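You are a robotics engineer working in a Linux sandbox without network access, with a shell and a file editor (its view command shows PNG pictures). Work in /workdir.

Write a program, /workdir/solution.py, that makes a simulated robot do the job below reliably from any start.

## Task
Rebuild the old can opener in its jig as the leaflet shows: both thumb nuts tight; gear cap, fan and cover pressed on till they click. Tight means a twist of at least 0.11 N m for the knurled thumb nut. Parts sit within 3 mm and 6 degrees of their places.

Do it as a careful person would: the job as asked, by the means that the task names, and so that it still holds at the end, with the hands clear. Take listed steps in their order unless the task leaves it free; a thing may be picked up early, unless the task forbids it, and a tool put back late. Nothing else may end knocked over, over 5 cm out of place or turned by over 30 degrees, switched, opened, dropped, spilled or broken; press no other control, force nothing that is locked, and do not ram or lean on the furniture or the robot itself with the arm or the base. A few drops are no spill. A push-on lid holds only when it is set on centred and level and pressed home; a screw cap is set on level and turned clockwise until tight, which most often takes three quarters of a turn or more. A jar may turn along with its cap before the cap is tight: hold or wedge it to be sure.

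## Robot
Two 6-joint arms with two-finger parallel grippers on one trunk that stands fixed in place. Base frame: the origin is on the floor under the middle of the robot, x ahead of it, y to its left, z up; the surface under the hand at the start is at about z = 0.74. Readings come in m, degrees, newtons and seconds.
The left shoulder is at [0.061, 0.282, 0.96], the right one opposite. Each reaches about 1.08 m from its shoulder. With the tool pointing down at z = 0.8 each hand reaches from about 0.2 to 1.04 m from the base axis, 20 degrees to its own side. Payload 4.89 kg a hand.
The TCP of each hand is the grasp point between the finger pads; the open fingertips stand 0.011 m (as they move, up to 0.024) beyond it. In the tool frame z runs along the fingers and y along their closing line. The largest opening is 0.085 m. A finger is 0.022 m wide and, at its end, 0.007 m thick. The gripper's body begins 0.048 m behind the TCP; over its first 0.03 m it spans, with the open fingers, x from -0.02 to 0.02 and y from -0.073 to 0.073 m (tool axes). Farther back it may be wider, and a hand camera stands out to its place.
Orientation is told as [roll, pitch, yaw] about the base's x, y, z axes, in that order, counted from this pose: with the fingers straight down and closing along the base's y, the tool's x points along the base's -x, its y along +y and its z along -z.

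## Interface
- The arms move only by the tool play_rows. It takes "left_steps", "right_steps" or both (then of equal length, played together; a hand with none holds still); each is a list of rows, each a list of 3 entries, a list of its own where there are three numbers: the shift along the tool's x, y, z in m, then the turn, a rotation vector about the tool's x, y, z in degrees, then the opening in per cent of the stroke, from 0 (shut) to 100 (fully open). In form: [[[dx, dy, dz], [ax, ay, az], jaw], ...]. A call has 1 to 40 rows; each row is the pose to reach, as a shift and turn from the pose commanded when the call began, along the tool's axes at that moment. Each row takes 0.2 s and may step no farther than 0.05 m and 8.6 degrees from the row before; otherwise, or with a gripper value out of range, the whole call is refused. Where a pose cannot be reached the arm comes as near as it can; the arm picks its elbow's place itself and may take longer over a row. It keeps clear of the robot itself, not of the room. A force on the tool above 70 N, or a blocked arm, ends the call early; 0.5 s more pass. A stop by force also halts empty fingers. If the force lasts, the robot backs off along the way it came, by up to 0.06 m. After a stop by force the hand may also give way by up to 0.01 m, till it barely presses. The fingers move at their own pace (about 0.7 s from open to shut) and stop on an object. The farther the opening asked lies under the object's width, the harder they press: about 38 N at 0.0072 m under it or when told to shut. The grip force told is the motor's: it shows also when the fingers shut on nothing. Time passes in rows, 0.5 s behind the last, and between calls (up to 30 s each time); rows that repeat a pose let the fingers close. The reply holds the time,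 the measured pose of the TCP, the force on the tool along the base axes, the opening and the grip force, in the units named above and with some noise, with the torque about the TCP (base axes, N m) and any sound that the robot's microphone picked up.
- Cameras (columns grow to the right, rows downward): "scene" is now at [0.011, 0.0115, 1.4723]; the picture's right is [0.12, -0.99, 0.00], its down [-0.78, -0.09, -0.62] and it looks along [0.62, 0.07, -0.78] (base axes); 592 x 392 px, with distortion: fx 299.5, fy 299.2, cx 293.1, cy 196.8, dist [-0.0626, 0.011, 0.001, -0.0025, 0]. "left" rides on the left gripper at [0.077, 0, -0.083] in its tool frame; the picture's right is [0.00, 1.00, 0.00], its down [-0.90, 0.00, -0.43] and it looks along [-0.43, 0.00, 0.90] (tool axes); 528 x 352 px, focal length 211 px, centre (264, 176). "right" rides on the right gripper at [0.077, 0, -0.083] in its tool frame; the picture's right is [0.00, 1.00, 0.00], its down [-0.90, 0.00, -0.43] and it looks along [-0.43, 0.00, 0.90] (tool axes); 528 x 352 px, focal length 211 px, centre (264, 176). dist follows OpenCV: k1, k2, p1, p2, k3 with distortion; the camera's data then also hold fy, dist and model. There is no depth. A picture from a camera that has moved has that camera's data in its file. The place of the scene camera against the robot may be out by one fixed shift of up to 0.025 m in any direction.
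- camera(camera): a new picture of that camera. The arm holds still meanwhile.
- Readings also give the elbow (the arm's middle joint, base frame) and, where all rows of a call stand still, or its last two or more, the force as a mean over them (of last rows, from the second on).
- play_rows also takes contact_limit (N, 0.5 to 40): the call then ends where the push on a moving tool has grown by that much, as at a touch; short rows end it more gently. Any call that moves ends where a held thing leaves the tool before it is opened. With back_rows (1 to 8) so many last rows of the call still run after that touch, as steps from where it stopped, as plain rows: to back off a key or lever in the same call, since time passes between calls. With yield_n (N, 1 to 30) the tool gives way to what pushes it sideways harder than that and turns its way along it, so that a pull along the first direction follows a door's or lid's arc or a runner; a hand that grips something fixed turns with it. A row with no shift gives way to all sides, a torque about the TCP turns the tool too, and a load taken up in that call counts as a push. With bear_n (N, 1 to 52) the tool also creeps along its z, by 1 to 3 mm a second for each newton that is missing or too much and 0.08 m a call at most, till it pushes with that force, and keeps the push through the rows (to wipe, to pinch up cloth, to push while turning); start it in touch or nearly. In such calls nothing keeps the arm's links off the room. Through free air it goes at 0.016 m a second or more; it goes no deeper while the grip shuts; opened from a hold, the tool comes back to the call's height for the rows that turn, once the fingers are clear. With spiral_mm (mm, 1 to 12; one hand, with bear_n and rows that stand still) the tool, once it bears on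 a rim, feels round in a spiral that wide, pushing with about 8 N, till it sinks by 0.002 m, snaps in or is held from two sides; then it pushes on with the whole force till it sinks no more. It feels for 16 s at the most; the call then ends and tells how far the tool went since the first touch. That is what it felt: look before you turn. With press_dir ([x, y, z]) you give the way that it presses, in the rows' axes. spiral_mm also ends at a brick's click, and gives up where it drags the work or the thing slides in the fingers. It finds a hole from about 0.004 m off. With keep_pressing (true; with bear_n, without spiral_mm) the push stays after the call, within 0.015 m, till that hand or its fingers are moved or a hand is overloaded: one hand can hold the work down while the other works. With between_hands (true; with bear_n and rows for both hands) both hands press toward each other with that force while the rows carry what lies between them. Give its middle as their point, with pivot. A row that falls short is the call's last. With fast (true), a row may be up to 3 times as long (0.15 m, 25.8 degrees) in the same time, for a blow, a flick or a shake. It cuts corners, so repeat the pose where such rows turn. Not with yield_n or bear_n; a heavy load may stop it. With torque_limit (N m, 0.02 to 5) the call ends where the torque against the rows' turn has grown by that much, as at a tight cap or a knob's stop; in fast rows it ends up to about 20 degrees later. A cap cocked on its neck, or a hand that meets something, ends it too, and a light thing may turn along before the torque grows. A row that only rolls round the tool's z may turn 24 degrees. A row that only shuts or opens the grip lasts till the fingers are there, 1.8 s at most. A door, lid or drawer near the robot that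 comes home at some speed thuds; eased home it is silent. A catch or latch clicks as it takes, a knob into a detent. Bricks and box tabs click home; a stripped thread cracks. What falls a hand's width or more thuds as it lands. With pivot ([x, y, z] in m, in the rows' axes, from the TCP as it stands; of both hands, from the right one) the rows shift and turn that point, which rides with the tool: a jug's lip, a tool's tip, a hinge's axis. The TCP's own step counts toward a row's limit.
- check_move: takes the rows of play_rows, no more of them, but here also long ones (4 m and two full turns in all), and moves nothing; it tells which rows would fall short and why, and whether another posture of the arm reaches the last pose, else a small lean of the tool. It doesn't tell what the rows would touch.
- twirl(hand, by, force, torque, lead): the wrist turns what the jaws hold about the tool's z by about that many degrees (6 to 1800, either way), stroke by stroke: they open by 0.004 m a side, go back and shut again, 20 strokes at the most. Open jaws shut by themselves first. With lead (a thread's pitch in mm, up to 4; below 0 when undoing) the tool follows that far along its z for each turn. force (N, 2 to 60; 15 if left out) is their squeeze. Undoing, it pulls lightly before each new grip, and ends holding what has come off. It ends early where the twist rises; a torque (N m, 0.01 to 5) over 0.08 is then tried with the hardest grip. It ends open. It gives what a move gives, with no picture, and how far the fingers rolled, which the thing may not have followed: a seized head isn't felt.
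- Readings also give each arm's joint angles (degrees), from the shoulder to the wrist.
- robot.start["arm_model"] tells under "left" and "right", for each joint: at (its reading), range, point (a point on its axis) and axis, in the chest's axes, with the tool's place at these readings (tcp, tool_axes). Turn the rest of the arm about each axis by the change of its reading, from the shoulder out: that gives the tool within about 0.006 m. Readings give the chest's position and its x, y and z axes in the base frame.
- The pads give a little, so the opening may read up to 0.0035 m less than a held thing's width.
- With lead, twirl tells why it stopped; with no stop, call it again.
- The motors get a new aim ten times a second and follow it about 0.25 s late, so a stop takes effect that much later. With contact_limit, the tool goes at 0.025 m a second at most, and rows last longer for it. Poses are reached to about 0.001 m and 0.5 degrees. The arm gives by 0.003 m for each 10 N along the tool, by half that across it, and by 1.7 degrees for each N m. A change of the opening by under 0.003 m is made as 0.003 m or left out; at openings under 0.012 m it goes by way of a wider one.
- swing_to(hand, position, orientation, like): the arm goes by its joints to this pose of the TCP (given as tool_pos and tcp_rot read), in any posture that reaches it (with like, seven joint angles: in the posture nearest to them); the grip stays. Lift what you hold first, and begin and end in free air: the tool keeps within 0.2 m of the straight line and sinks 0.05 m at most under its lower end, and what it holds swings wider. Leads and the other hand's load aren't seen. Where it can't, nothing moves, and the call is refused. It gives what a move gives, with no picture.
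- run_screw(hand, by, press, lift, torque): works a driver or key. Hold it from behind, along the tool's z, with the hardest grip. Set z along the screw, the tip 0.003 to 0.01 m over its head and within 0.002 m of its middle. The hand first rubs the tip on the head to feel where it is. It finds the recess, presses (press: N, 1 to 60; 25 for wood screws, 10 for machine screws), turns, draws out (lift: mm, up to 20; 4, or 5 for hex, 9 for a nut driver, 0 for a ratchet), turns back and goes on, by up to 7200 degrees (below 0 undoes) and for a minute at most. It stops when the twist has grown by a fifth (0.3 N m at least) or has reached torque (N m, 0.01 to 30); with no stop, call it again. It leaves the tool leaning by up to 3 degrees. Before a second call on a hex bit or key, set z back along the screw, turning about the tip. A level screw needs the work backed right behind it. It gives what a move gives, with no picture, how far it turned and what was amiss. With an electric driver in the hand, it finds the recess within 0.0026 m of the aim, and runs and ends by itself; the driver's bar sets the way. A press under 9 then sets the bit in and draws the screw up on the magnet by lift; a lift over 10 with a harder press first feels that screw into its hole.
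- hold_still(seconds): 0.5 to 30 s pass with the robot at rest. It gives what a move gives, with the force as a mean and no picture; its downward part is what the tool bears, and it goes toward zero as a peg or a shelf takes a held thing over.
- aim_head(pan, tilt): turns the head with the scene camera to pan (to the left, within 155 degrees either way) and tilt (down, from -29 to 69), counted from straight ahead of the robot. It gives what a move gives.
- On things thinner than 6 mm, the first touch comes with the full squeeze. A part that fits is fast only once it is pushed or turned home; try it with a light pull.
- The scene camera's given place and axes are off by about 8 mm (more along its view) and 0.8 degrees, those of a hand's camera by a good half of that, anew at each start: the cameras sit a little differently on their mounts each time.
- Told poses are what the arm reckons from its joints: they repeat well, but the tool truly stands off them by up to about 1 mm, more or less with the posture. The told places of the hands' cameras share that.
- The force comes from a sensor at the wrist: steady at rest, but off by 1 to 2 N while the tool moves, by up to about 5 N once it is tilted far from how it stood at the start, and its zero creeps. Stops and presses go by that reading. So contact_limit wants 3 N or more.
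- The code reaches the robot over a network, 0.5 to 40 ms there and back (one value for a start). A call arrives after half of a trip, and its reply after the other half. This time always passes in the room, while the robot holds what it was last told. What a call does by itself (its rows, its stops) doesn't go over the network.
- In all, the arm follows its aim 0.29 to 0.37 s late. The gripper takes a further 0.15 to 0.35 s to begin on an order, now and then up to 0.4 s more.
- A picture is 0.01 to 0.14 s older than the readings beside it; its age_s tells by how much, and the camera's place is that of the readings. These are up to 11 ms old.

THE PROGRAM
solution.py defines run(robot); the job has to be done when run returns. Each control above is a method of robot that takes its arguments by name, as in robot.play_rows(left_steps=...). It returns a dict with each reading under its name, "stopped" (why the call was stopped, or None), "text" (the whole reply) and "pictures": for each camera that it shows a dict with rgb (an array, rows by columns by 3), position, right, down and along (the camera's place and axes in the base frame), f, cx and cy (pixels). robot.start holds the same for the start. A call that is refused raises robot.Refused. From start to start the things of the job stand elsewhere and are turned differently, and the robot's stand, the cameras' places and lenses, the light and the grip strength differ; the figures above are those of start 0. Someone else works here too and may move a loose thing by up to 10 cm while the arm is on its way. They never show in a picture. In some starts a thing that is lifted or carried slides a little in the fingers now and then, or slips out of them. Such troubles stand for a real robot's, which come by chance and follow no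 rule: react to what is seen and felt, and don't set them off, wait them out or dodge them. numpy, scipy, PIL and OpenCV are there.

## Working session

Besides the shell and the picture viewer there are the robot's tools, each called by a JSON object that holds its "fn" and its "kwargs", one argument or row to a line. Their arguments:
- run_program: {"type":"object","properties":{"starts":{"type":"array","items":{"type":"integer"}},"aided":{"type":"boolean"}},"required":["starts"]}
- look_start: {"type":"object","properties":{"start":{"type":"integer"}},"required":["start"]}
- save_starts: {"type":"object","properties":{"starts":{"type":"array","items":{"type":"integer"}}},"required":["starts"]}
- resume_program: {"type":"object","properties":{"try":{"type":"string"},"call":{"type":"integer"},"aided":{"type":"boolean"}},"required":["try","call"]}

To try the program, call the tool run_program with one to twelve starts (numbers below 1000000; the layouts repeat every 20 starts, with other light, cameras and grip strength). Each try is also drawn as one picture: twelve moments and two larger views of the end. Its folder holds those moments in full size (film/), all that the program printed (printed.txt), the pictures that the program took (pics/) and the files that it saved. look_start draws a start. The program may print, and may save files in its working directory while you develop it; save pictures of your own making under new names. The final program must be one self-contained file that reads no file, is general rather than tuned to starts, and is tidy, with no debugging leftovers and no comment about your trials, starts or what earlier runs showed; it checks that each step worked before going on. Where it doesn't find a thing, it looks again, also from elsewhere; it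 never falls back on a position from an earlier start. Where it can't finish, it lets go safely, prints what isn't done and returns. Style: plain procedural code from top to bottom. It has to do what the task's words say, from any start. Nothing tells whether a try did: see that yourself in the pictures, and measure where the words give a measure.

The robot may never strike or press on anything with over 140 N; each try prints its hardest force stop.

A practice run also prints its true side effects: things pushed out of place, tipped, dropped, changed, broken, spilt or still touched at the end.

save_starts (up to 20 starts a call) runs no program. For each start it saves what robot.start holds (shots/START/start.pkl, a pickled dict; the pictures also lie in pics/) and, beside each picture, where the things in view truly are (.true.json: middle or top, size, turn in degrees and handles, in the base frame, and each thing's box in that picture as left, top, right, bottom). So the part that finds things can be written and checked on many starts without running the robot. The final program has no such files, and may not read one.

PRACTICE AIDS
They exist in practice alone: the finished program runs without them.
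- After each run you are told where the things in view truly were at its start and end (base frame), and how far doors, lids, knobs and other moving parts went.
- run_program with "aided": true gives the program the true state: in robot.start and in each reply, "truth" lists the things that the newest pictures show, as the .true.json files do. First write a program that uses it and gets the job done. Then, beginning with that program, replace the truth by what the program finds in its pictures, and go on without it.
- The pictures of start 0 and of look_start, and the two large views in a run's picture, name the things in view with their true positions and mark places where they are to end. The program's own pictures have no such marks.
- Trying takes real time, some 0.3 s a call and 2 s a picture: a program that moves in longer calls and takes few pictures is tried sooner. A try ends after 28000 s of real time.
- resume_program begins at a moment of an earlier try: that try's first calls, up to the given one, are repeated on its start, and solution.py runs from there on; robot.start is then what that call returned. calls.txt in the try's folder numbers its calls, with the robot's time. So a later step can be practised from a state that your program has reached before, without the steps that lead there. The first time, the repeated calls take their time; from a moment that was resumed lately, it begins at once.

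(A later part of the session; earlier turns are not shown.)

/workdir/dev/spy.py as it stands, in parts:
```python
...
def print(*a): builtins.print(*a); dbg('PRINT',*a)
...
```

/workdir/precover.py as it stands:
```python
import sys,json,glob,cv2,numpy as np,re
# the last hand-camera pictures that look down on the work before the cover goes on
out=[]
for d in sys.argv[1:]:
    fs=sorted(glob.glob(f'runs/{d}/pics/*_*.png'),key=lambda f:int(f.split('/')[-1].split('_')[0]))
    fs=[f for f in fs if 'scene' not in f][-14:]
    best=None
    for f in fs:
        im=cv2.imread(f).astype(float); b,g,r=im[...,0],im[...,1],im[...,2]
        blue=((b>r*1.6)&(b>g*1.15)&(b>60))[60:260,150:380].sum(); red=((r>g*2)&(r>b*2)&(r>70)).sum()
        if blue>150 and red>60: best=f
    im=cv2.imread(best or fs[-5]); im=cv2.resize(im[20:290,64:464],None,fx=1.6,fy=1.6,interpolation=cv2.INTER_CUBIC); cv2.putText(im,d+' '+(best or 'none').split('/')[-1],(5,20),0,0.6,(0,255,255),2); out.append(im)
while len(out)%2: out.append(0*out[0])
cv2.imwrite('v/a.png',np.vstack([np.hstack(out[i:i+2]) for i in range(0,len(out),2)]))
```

View /workdir/v/a.png

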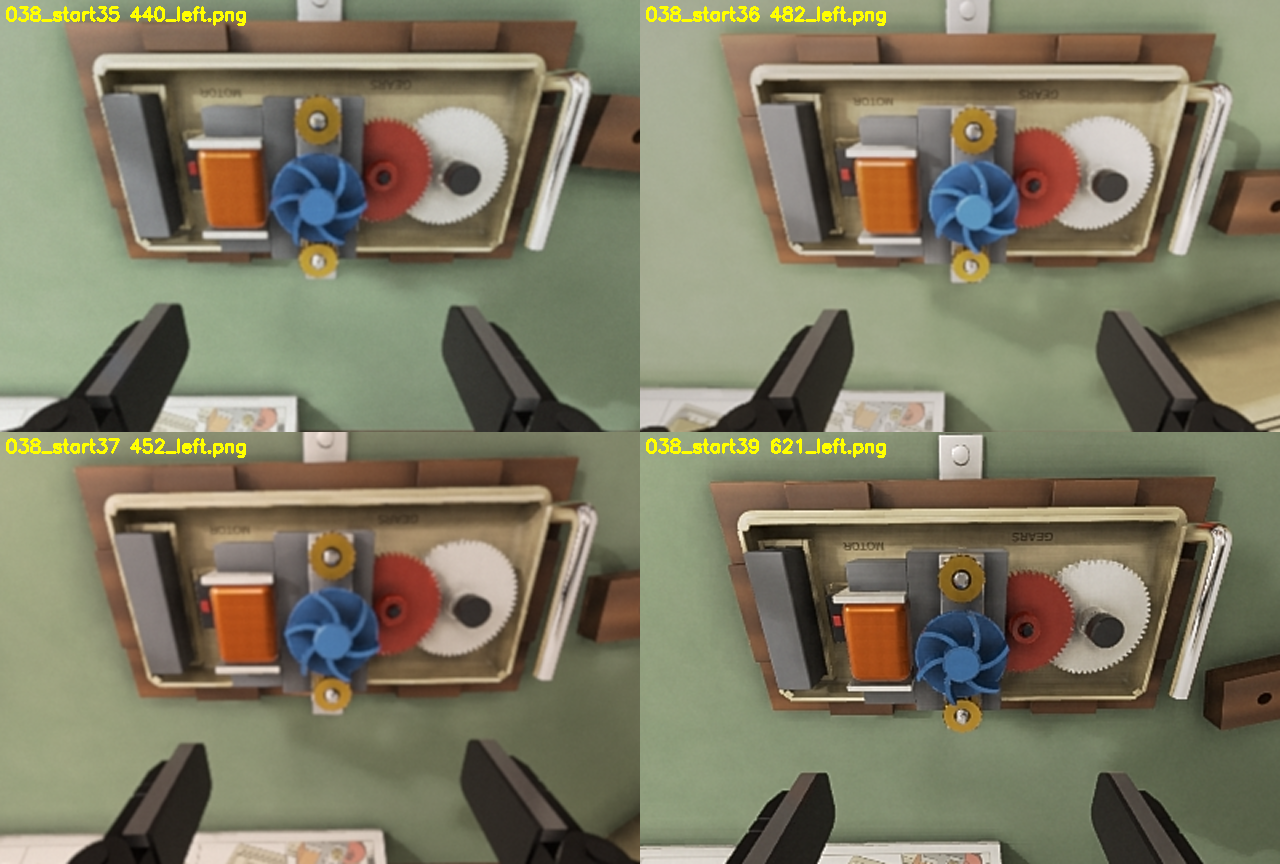

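{"fn": "run_program", "kwargs": {
  "starts": [149,154,147,140]
}}

```text
start 149: the program ran to its end; ended at 848 s after 388 calls; force stops 0; side effects: none; picture: runs/039_start149/film.png
truly, at the start (base frame, m): bronze bush middle [0.53, 0.192, 0.747], turned -70.0 degrees; bronze bush middle [0.544, 0.146, 0.747], turned 94.0 degrees; thick drive shaft middle [0.666, 0.407, 0.766], turned -99.0 degrees; large drive gear middle [0.672, 0.519, 0.749], turned -123.0 degrees; red idler gear middle [0.772, 0.276, 0.753], turned -2.0 degrees; motor rotor middle [0.584, 0.362, 0.782], turned -171.0 degrees; brass spacer middle [0.766, 0.05, 0.75], turned 111.0 degrees; brass spacer middle [0.561, -0.247, 0.75], turned -35.0 degrees; motor stator middle [0.664, -0.112, 0.755], turned -111.0 degrees; bearing bridge middle [0.809, -0.183, 0.744], turned 160.0 degrees; micro switch block middle [0.455, 0.015, 0.751], turned -168.0 degrees; iron foot weight middle [0.81, 0.131, 0.756], turned 169.0 degrees; gear retaining cap middle [0.591, 0.428, 0.745], turned 57.0 degrees; knurled thumb nut middle [0.633, -0.219, 0.745], turned -76.0 degrees; knurled thumb nut middle [0.489, -0.274, 0.745], turned -4.0 degrees; blue cooling fan middle [0.781, -0.29, 0.746], turned -178.0 degrees
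truly, at the end (base frame, m): can opener cover middle [0.659, 0.101, 0.818], turned -90.0 degrees; shaft holder middle [0.658, 0.356, 0.75], turned -99.0 degrees; knurled bonnet nut middle [0.6, -0.395, 0.748], turned -90.0 degrees; blue cartridge middle [0.6, -0.465, 0.774], turned -90.0 degrees; knurled bonnet nut middle [0.67, -0.395, 0.748], turned -90.0 degrees; domed spout nut middle [0.75, -0.36, 0.753], turned -90.0 degrees; red cartridge middle [0.6, -0.52, 0.774], turned -90.0 degrees; cartridge holder middle [0.6, -0.52, 0.746], turned -90.0 degrees; acrylic knob middle [0.745, -0.43, 0.756], turned -90.0 degrees; rubber valve seat middle [0.68, -0.515, 0.746], turned -90.0 degrees
The bush is in its place.
The bush is in its place.
The shaft is in its place.
The pin is in its place.
The gear is in its place.
The cap has clicked home.
The idler is in its place.
The rotor is in its place.
The spacer is in its place.
The spacer is in its place.
The stator is in its place.
The bridge is in its place.
The nut has taken a twist of 0.20 N m.
The nut is in its place.
The nut has taken a twist of 0.19 N m.
The nut is in its place.
The fan has clicked home.
The switch is in its place.
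The weight is in its place.
The cover has clicked home.
The can opener is rebuilt.

start 154: the program ran to its end; ended at 906 s after 406 calls; force stops 0; side effects: none; picture: runs/039_start154/film.png
truly, at the start (base frame, m): bronze bush middle [0.483, 0.238, 0.747], turned 102.0 degrees; bronze bush middle [0.819, 0.037, 0.747], turned -92.0 degrees; thick drive shaft middle [0.632, 0.346, 0.766], turned -76.0 degrees; thin idler pin middle [0.643, 0.299, 0.767], turned -76.0 degrees; large drive gear middle [0.507, 0.038, 0.749], turned 89.0 degrees; red idler gear middle [0.499, 0.324, 0.753], turned -97.0 degrees; motor rotor middle [0.518, 0.161, 0.782], turned -107.0 degrees; brass spacer middle [0.687, -0.302, 0.75], turned -21.0 degrees; brass spacer middle [0.485, -0.068, 0.75], turned 145.0 degrees; motor stator middle [0.629, -0.144, 0.755], turned 126.0 degrees; bearing bridge middle [0.497, -0.324, 0.744], turned 62.0 degrees; micro switch block middle [0.772, -0.289, 0.751], turned -143.0 degrees; iron foot weight middle [0.776, -0.137, 0.756], turned 100.0 degrees; gear retaining cap middle [0.455, 0.438, 0.745], turned 60.0 degrees; knurled thumb nut middle [0.817, -0.305, 0.745], turned 87.0 degrees; knurled thumb nut middle [0.845, -0.132, 0.745], turned 46.0 degrees
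truly, at the end (base frame, m): can opener cover middle [0.659, 0.051, 0.818], turned -90.0 degrees; shaft holder middle [0.644, 0.295, 0.75], turned -76.0 degrees; knurled bonnet nut middle [0.6, -0.445, 0.748], turned -90.0 degrees; blue cartridge middle [0.6, -0.515, 0.774], turned -90.0 degrees; knurled bonnet nut middle [0.67, -0.445, 0.748], turned -90.0 degrees; domed spout nut middle [0.75, -0.41, 0.753], turned -90.0 degrees; red cartridge middle [0.6, -0.57, 0.774], turned -90.0 degrees; cartridge holder middle [0.6, -0.57, 0.746], turned -90.0 degrees; acrylic knob middle [0.745, -0.48, 0.756], turned -90.0 degrees; rubber valve seat middle [0.68, -0.565, 0.746], turned -90.0 degrees; spray diverter middle [0.6, -0.625, 0.761], turned -90.0 degrees
The bush is in its place.
The bush is in its place.
The shaft is in its place.
The pin is in its place.
The gear is in its place.
The cap has clicked home.
The idler is in its place.
The rotor is in its place.
The spacer is in its place.
The spacer is in its place.
The stator is in its place.
The bridge is in its place.
The nut has taken a twist of 0.18 N m.
The nut is in its place.
The nut has taken a twist of 0.19 N m.
The nut is in its place.
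The fan has clicked home.
The switch is in its place.
The weight is in its place.
The cover has clicked home.
The can opener is rebuilt.

start 147: the program ran to its end; ended at 995 s after 453 calls; force stops 0; side effects: none; picture: runs/039_start147/film.png
truly, at the start (base frame, m): bronze bush middle [0.84, 0.172, 0.747], turned -118.0 degrees; bronze bush middle [0.663, 0.171, 0.747], turned 38.0 degrees; thick drive shaft middle [0.766, 0.32, 0.766], turned -93.0 degrees; large drive gear middle [0.915, 0.092, 0.749], turned -95.0 degrees; red idler gear middle [0.681, 0.423, 0.753], turned 46.0 degrees; motor rotor middle [0.845, -0.009, 0.785], turned 88.0 degrees; brass spacer middle [0.536, -0.248, 0.75], turned -24.0 degrees; brass spacer middle [0.593, 0.009, 0.75], turned -113.0 degrees; motor stator middle [0.632, -0.163, 0.755], turned 82.0 degrees; bearing bridge middle [0.784, -0.29, 0.744], turned -145.0 degrees; micro switch block middle [0.898, -0.084, 0.751], turned -116.0 degrees; iron foot weight middle [0.592, 0.101, 0.756], turned 55.0 degrees; gear retaining cap middle [0.633, 0.027, 0.745], turned 31.0 degrees; knurled thumb nut middle [0.796, -0.215, 0.745], turned 15.0 degrees; knurled thumb nut middle [0.903, -0.349, 0.745], turned -160.0 degrees; blue cooling fan middle [0.508, -0.188, 0.746], turned 160.0 degrees
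truly, at the end (base frame, m): can opener cover middle [0.759, 0.001, 0.818], turned 90.0 degrees; knurled bonnet nut middle [0.7, -0.495, 0.748], turned -90.0 degrees; shaft holder middle [0.764, 0.268, 0.75], turned -93.0 degrees; blue cartridge middle [0.7, -0.565, 0.774], turned -90.0 degrees; knurled bonnet nut middle [0.77, -0.495, 0.748], turned -90.0 degrees; red cartridge middle [0.7, -0.62, 0.774], turned -90.0 degrees
The bush is in its place.
The bush is in its place.
The shaft is in its place.
The pin is in its place.
The gear is in its place.
The cap has clicked home.
The idler is in its place.
The rotor is in its place.
The spacer is in its place.
The spacer is in its place.
The stator is in its place.
The bridge is in its place.
The nut has taken a twist of 0.19 N m.
The nut is in its place.
The nut has taken a twist of 0.18 N m.
The nut is in its place.
The fan has clicked home.
The switch is in its place.
The weight is in its place.
The cover has clicked home.
The can opener is rebuilt.

start 140: the program ran to its end; ended at 948 s after 433 calls; force stops 0; side effects: none; picture: runs/039_start140/film.png
truly, at the start (base frame, m): bronze bush middle [0.531, 0.192, 0.747], turned -29.0 degrees; bronze bush middle [0.734, 0.186, 0.747], turned -144.0 degrees; thick drive shaft middle [0.629, 0.287, 0.766], turned -89.0 degrees; thin idler pin middle [0.63, 0.239, 0.767], turned -89.0 degrees; large drive gear middle [0.51, 0.435, 0.749], turned -142.0 degrees; red idler gear middle [0.764, 0.02, 0.753], turned -6.0 degrees; motor rotor middle [0.501, -0.059, 0.782], turned -151.0 degrees; brass spacer middle [0.355, -0.057, 0.75], turned -99.0 degrees; brass spacer middle [0.723, -0.199, 0.75], turned 170.0 degrees; motor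 stator middle [0.759, -0.102, 0.755], turned -165.0 degrees; bearing bridge middle [0.683, -0.386, 0.744], turned 166.0 degrees; micro switch block middle [0.534, -0.196, 0.751], turned 165.0 degrees; iron foot weight middle [0.767, 0.091, 0.756], turned -115.0 degrees; gear retaining cap middle [0.489, 0.036, 0.745], turned 119.0 degrees; knurled thumb nut middle [0.768, -0.182, 0.745], turned 112.0 degrees; knurled thumb nut middle [0.585, -0.221, 0.745], turned -119.0 degrees
truly, at the end (base frame, m): can opener cover middle [0.61, 0.0, 0.818], turned 91.0 degrees; shaft holder middle [0.63, 0.234, 0.75], turned -89.0 degrees; knurled bonnet nut middle [0.55, -0.495, 0.748], turned -90.0 degrees; knurled bonnet nut middle [0.62, -0.495, 0.748], turned -90.0 degrees; blue cartridge middle [0.55, -0.565, 0.774], turned -90.0 degrees; domed spout nut middle [0.7, -0.46, 0.753], turned -90.0 degrees; red cartridge middle [0.55, -0.62, 0.774], turned -90.0 degrees; acrylic knob middle [0.695, -0.53, 0.756], turned -90.0 degrees; cartridge holder middle [0.55, -0.62, 0.746], turned -90.0 degrees; rubber valve seat middle [0.63, -0.615, 0.746], turned -90.0 degrees; spray diverter middle [0.55, -0.675, 0.761], turned -90.0 degrees; can opener shell middle [0.61, 0.008, 0.794], turned -90.0 degrees; acrylic knob middle [0.777, -0.53, 0.756], turned -90.0 degrees
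The bush is in its place.
The bush is in its place.
The shaft is in its place.
The pin is in its place.
Trying again, as the gear is not where it was.
The gear is in its place.
The cap has clicked home.
The idler is in its place.
The rotor is in its place.
The spacer is in its place.
The spacer is in its place.
The stator is in its place.
The bridge is in its place.
The nut has taken a twist of 0.19 N m.
The nut is in its place.
The nut has taken a twist of 0.19 N m.
The nut is in its place.
The fan has clicked home.
The switch is in its place.
Trying again, as the weight slipped out of the fingers.
The weight is in its place.
Trying again, as the cover slipped out of the fingers.
The cover has clicked home.
The can opener is rebuilt.
```

```bash
cd /workdir; python3 precover.py 039_start149 039_start154 039_start147 039_start140; cmp solution.py final_037.py && echo same
```

```text
same
```

View /workdir/v/a.png

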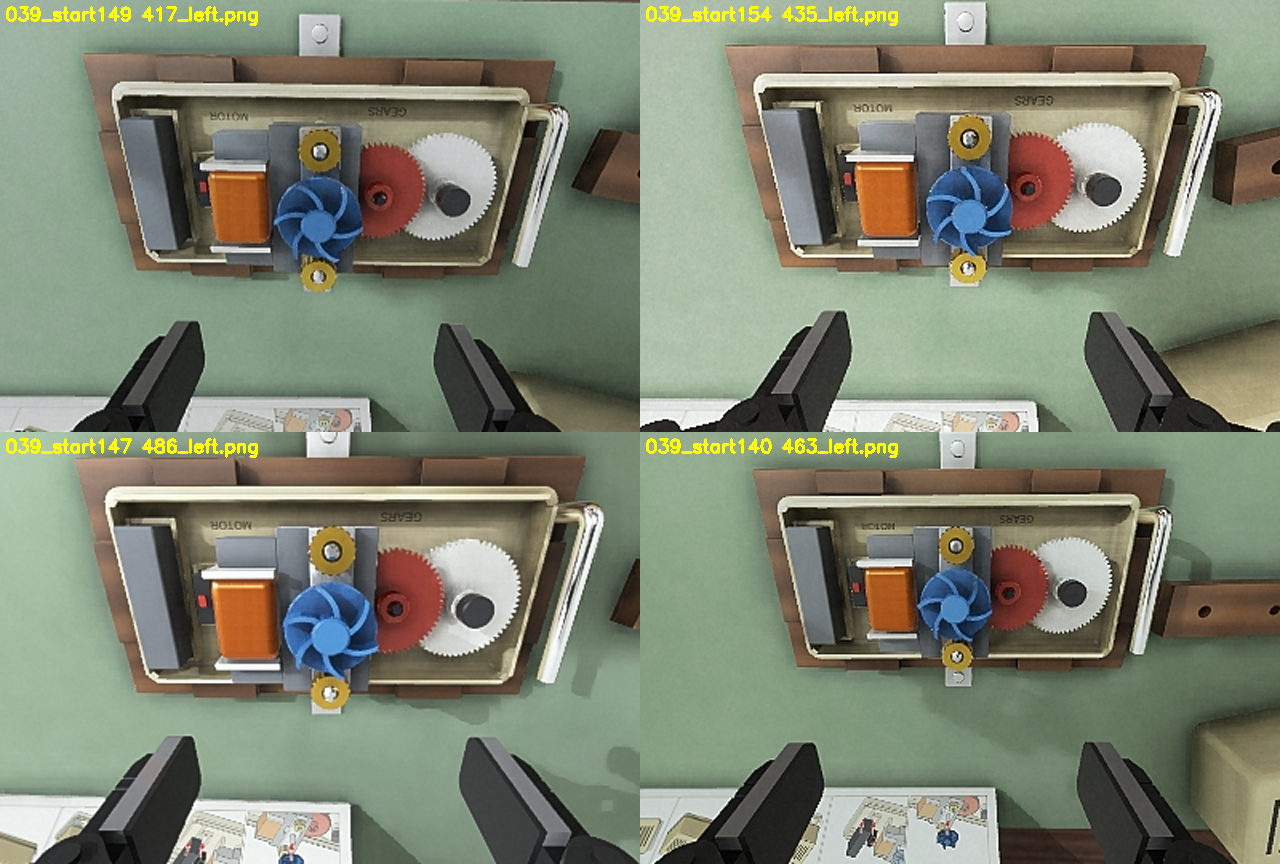

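View /workdir/runs/039_start140/film.png

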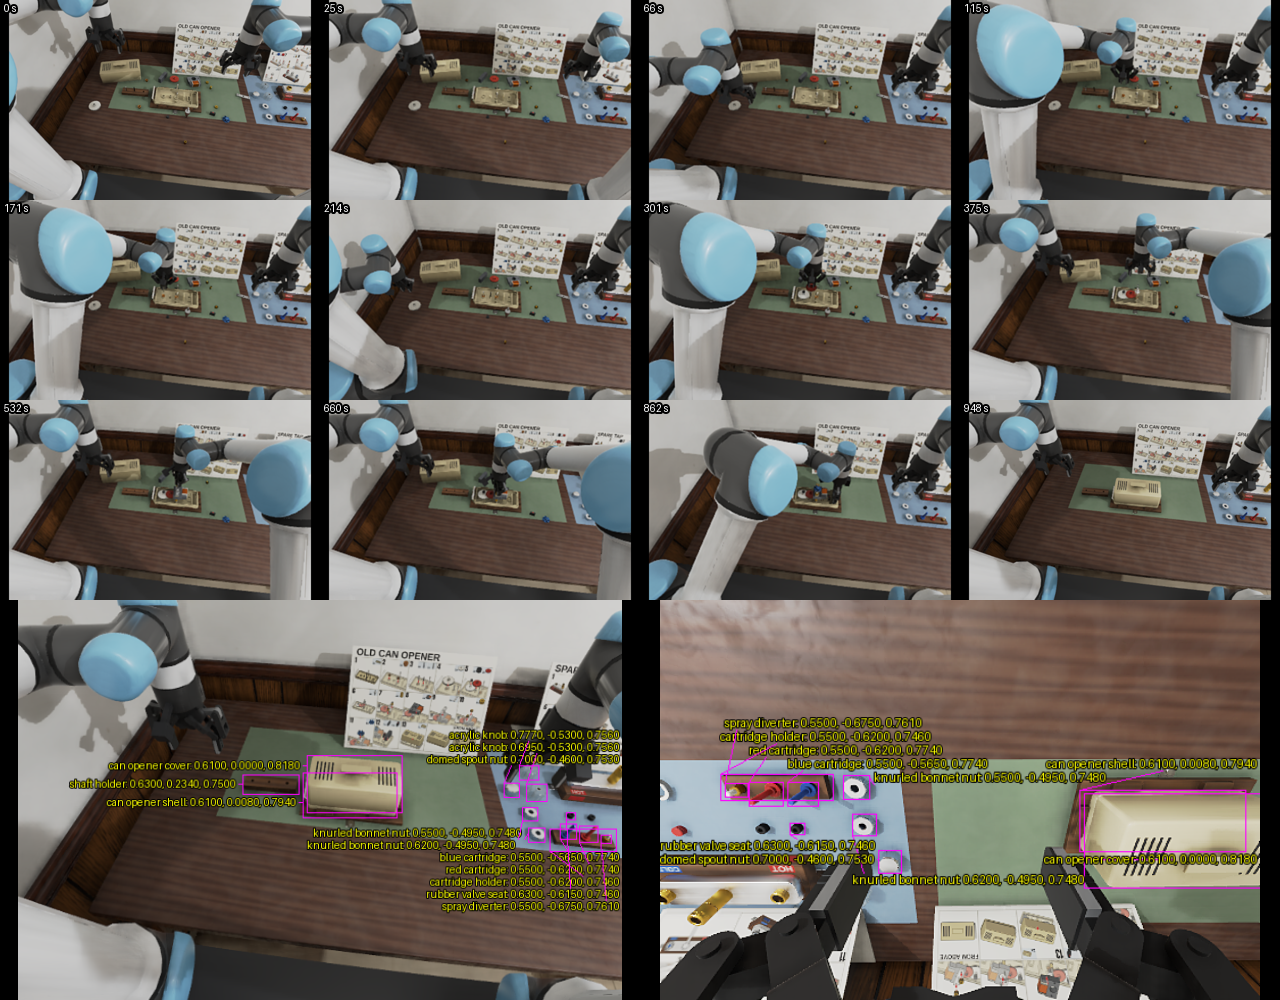

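```bash
cd /workdir && python3 - <<'EOF'
import ast,re,tokenize
s=open('solution.py').read(); t=ast.parse(s)
defs=[n.name for n in t.body if isinstance(n,(ast.FunctionDef,ast.ClassDef))]+[x.id for n in t.body if isinstance(n,ast.Assign) for x in n.targets if isinstance(x,ast.Name)]
print('unused:',[d for d in defs if len(re.findall(r'\b'+d+r'\b',s))<2 and d!='run'])
print('longest line',max(map(len,s.splitlines())))
print('suspect:',re.findall(r'open\(|truth|pickle|imwrite|imread|np\.load|np\.save|sleep|TODO|debug|trial|start \d',s))
for k in tokenize.generate_tokens(open('solution.py').readline):
    if k.type==tokenize.COMMENT and '-----' not in k.string: print(k.start[0],k.string)
EOF
grep -n "print(" solution.py; for d in runs/037_* runs/038_* runs/039_*; do cmp -s $d/solution.py solution.py && echo -n "$(basename $d):same "; done; echo; grep -h "slipped" runs/03[789]_*/printed.txt | sort | uniq -c; grep -h "twist" runs/03[789]_*/printed.txt | sort | uniq -c
```

```text
unused: []
longest line 120
suspect: []
95 # The tilts at which a part comes to rest, where these are not simply on its foot, its side or its head.
113 # Against the green mat, as logarithms: red over green, blue over green and brightness; then how far each may be off.
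129 # What the arms keep clear of, in the housing's frame.
382 # A catch snaps as it takes and pops as it comes undone.
469 # A tall part that has fallen may lie on top of the work.
1057 # Where the ends look alike, the head is the end that points as before, or the way that the part has toppled.
1408 # The pads slip from knurl to knurl, so the twist rises and falls: its peak counts.
1476 # Only the shaft's head holds the cap, and a shaft that has fallen may have gone in the other way up.
1527 # Whatever ends the work, the hands still let go and get clear.
1415:            print(f"The nut has taken a twist of {max(twists):.2f} N m.")
1491:    print(f"The {kind} {'has clicked home' if task['finish'] == 'press' else 'is in its place'}.")
1518:            print(f"Trying again, as {trouble}.")
1528:        print(f"Stopping, as {reason}.")
1536:            print(f"While clearing the hands, {trouble}.")
1538:    print("Not done: " + ", ".join(left) + "." if left else "The can opener is rebuilt.")
037_start30:same 037_start31:same 037_start32:same 037_start34:same 038_start35:same 038_start36:same 038_start37:same 038_start39:same 039_start140:same 039_start147:same 039_start149:same 039_start154:same 
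      1 Trying again, as the cap slipped out of the fingers.
      1 Trying again, as the cover slipped out of the fingers.
      1 Trying again, as the idler slipped out of the fingers.
      1 Trying again, as the rotor slipped out of the fingers.
      2 Trying again, as the switch slipped out of the fingers.
      1 Trying again, as the weight slipped out of the fingers.
      7 The nut has taken a twist of 0.17 N m.
      7 The nut has taken a twist of 0.18 N m.
      5 The nut has taken a twist of 0.19 N m.
      1 The nut has taken a twist of 0.20 N m.
      1 The nut has taken a twist of 0.21 N m.
      1 The nut has taken a twist of 0.22 N m.
```

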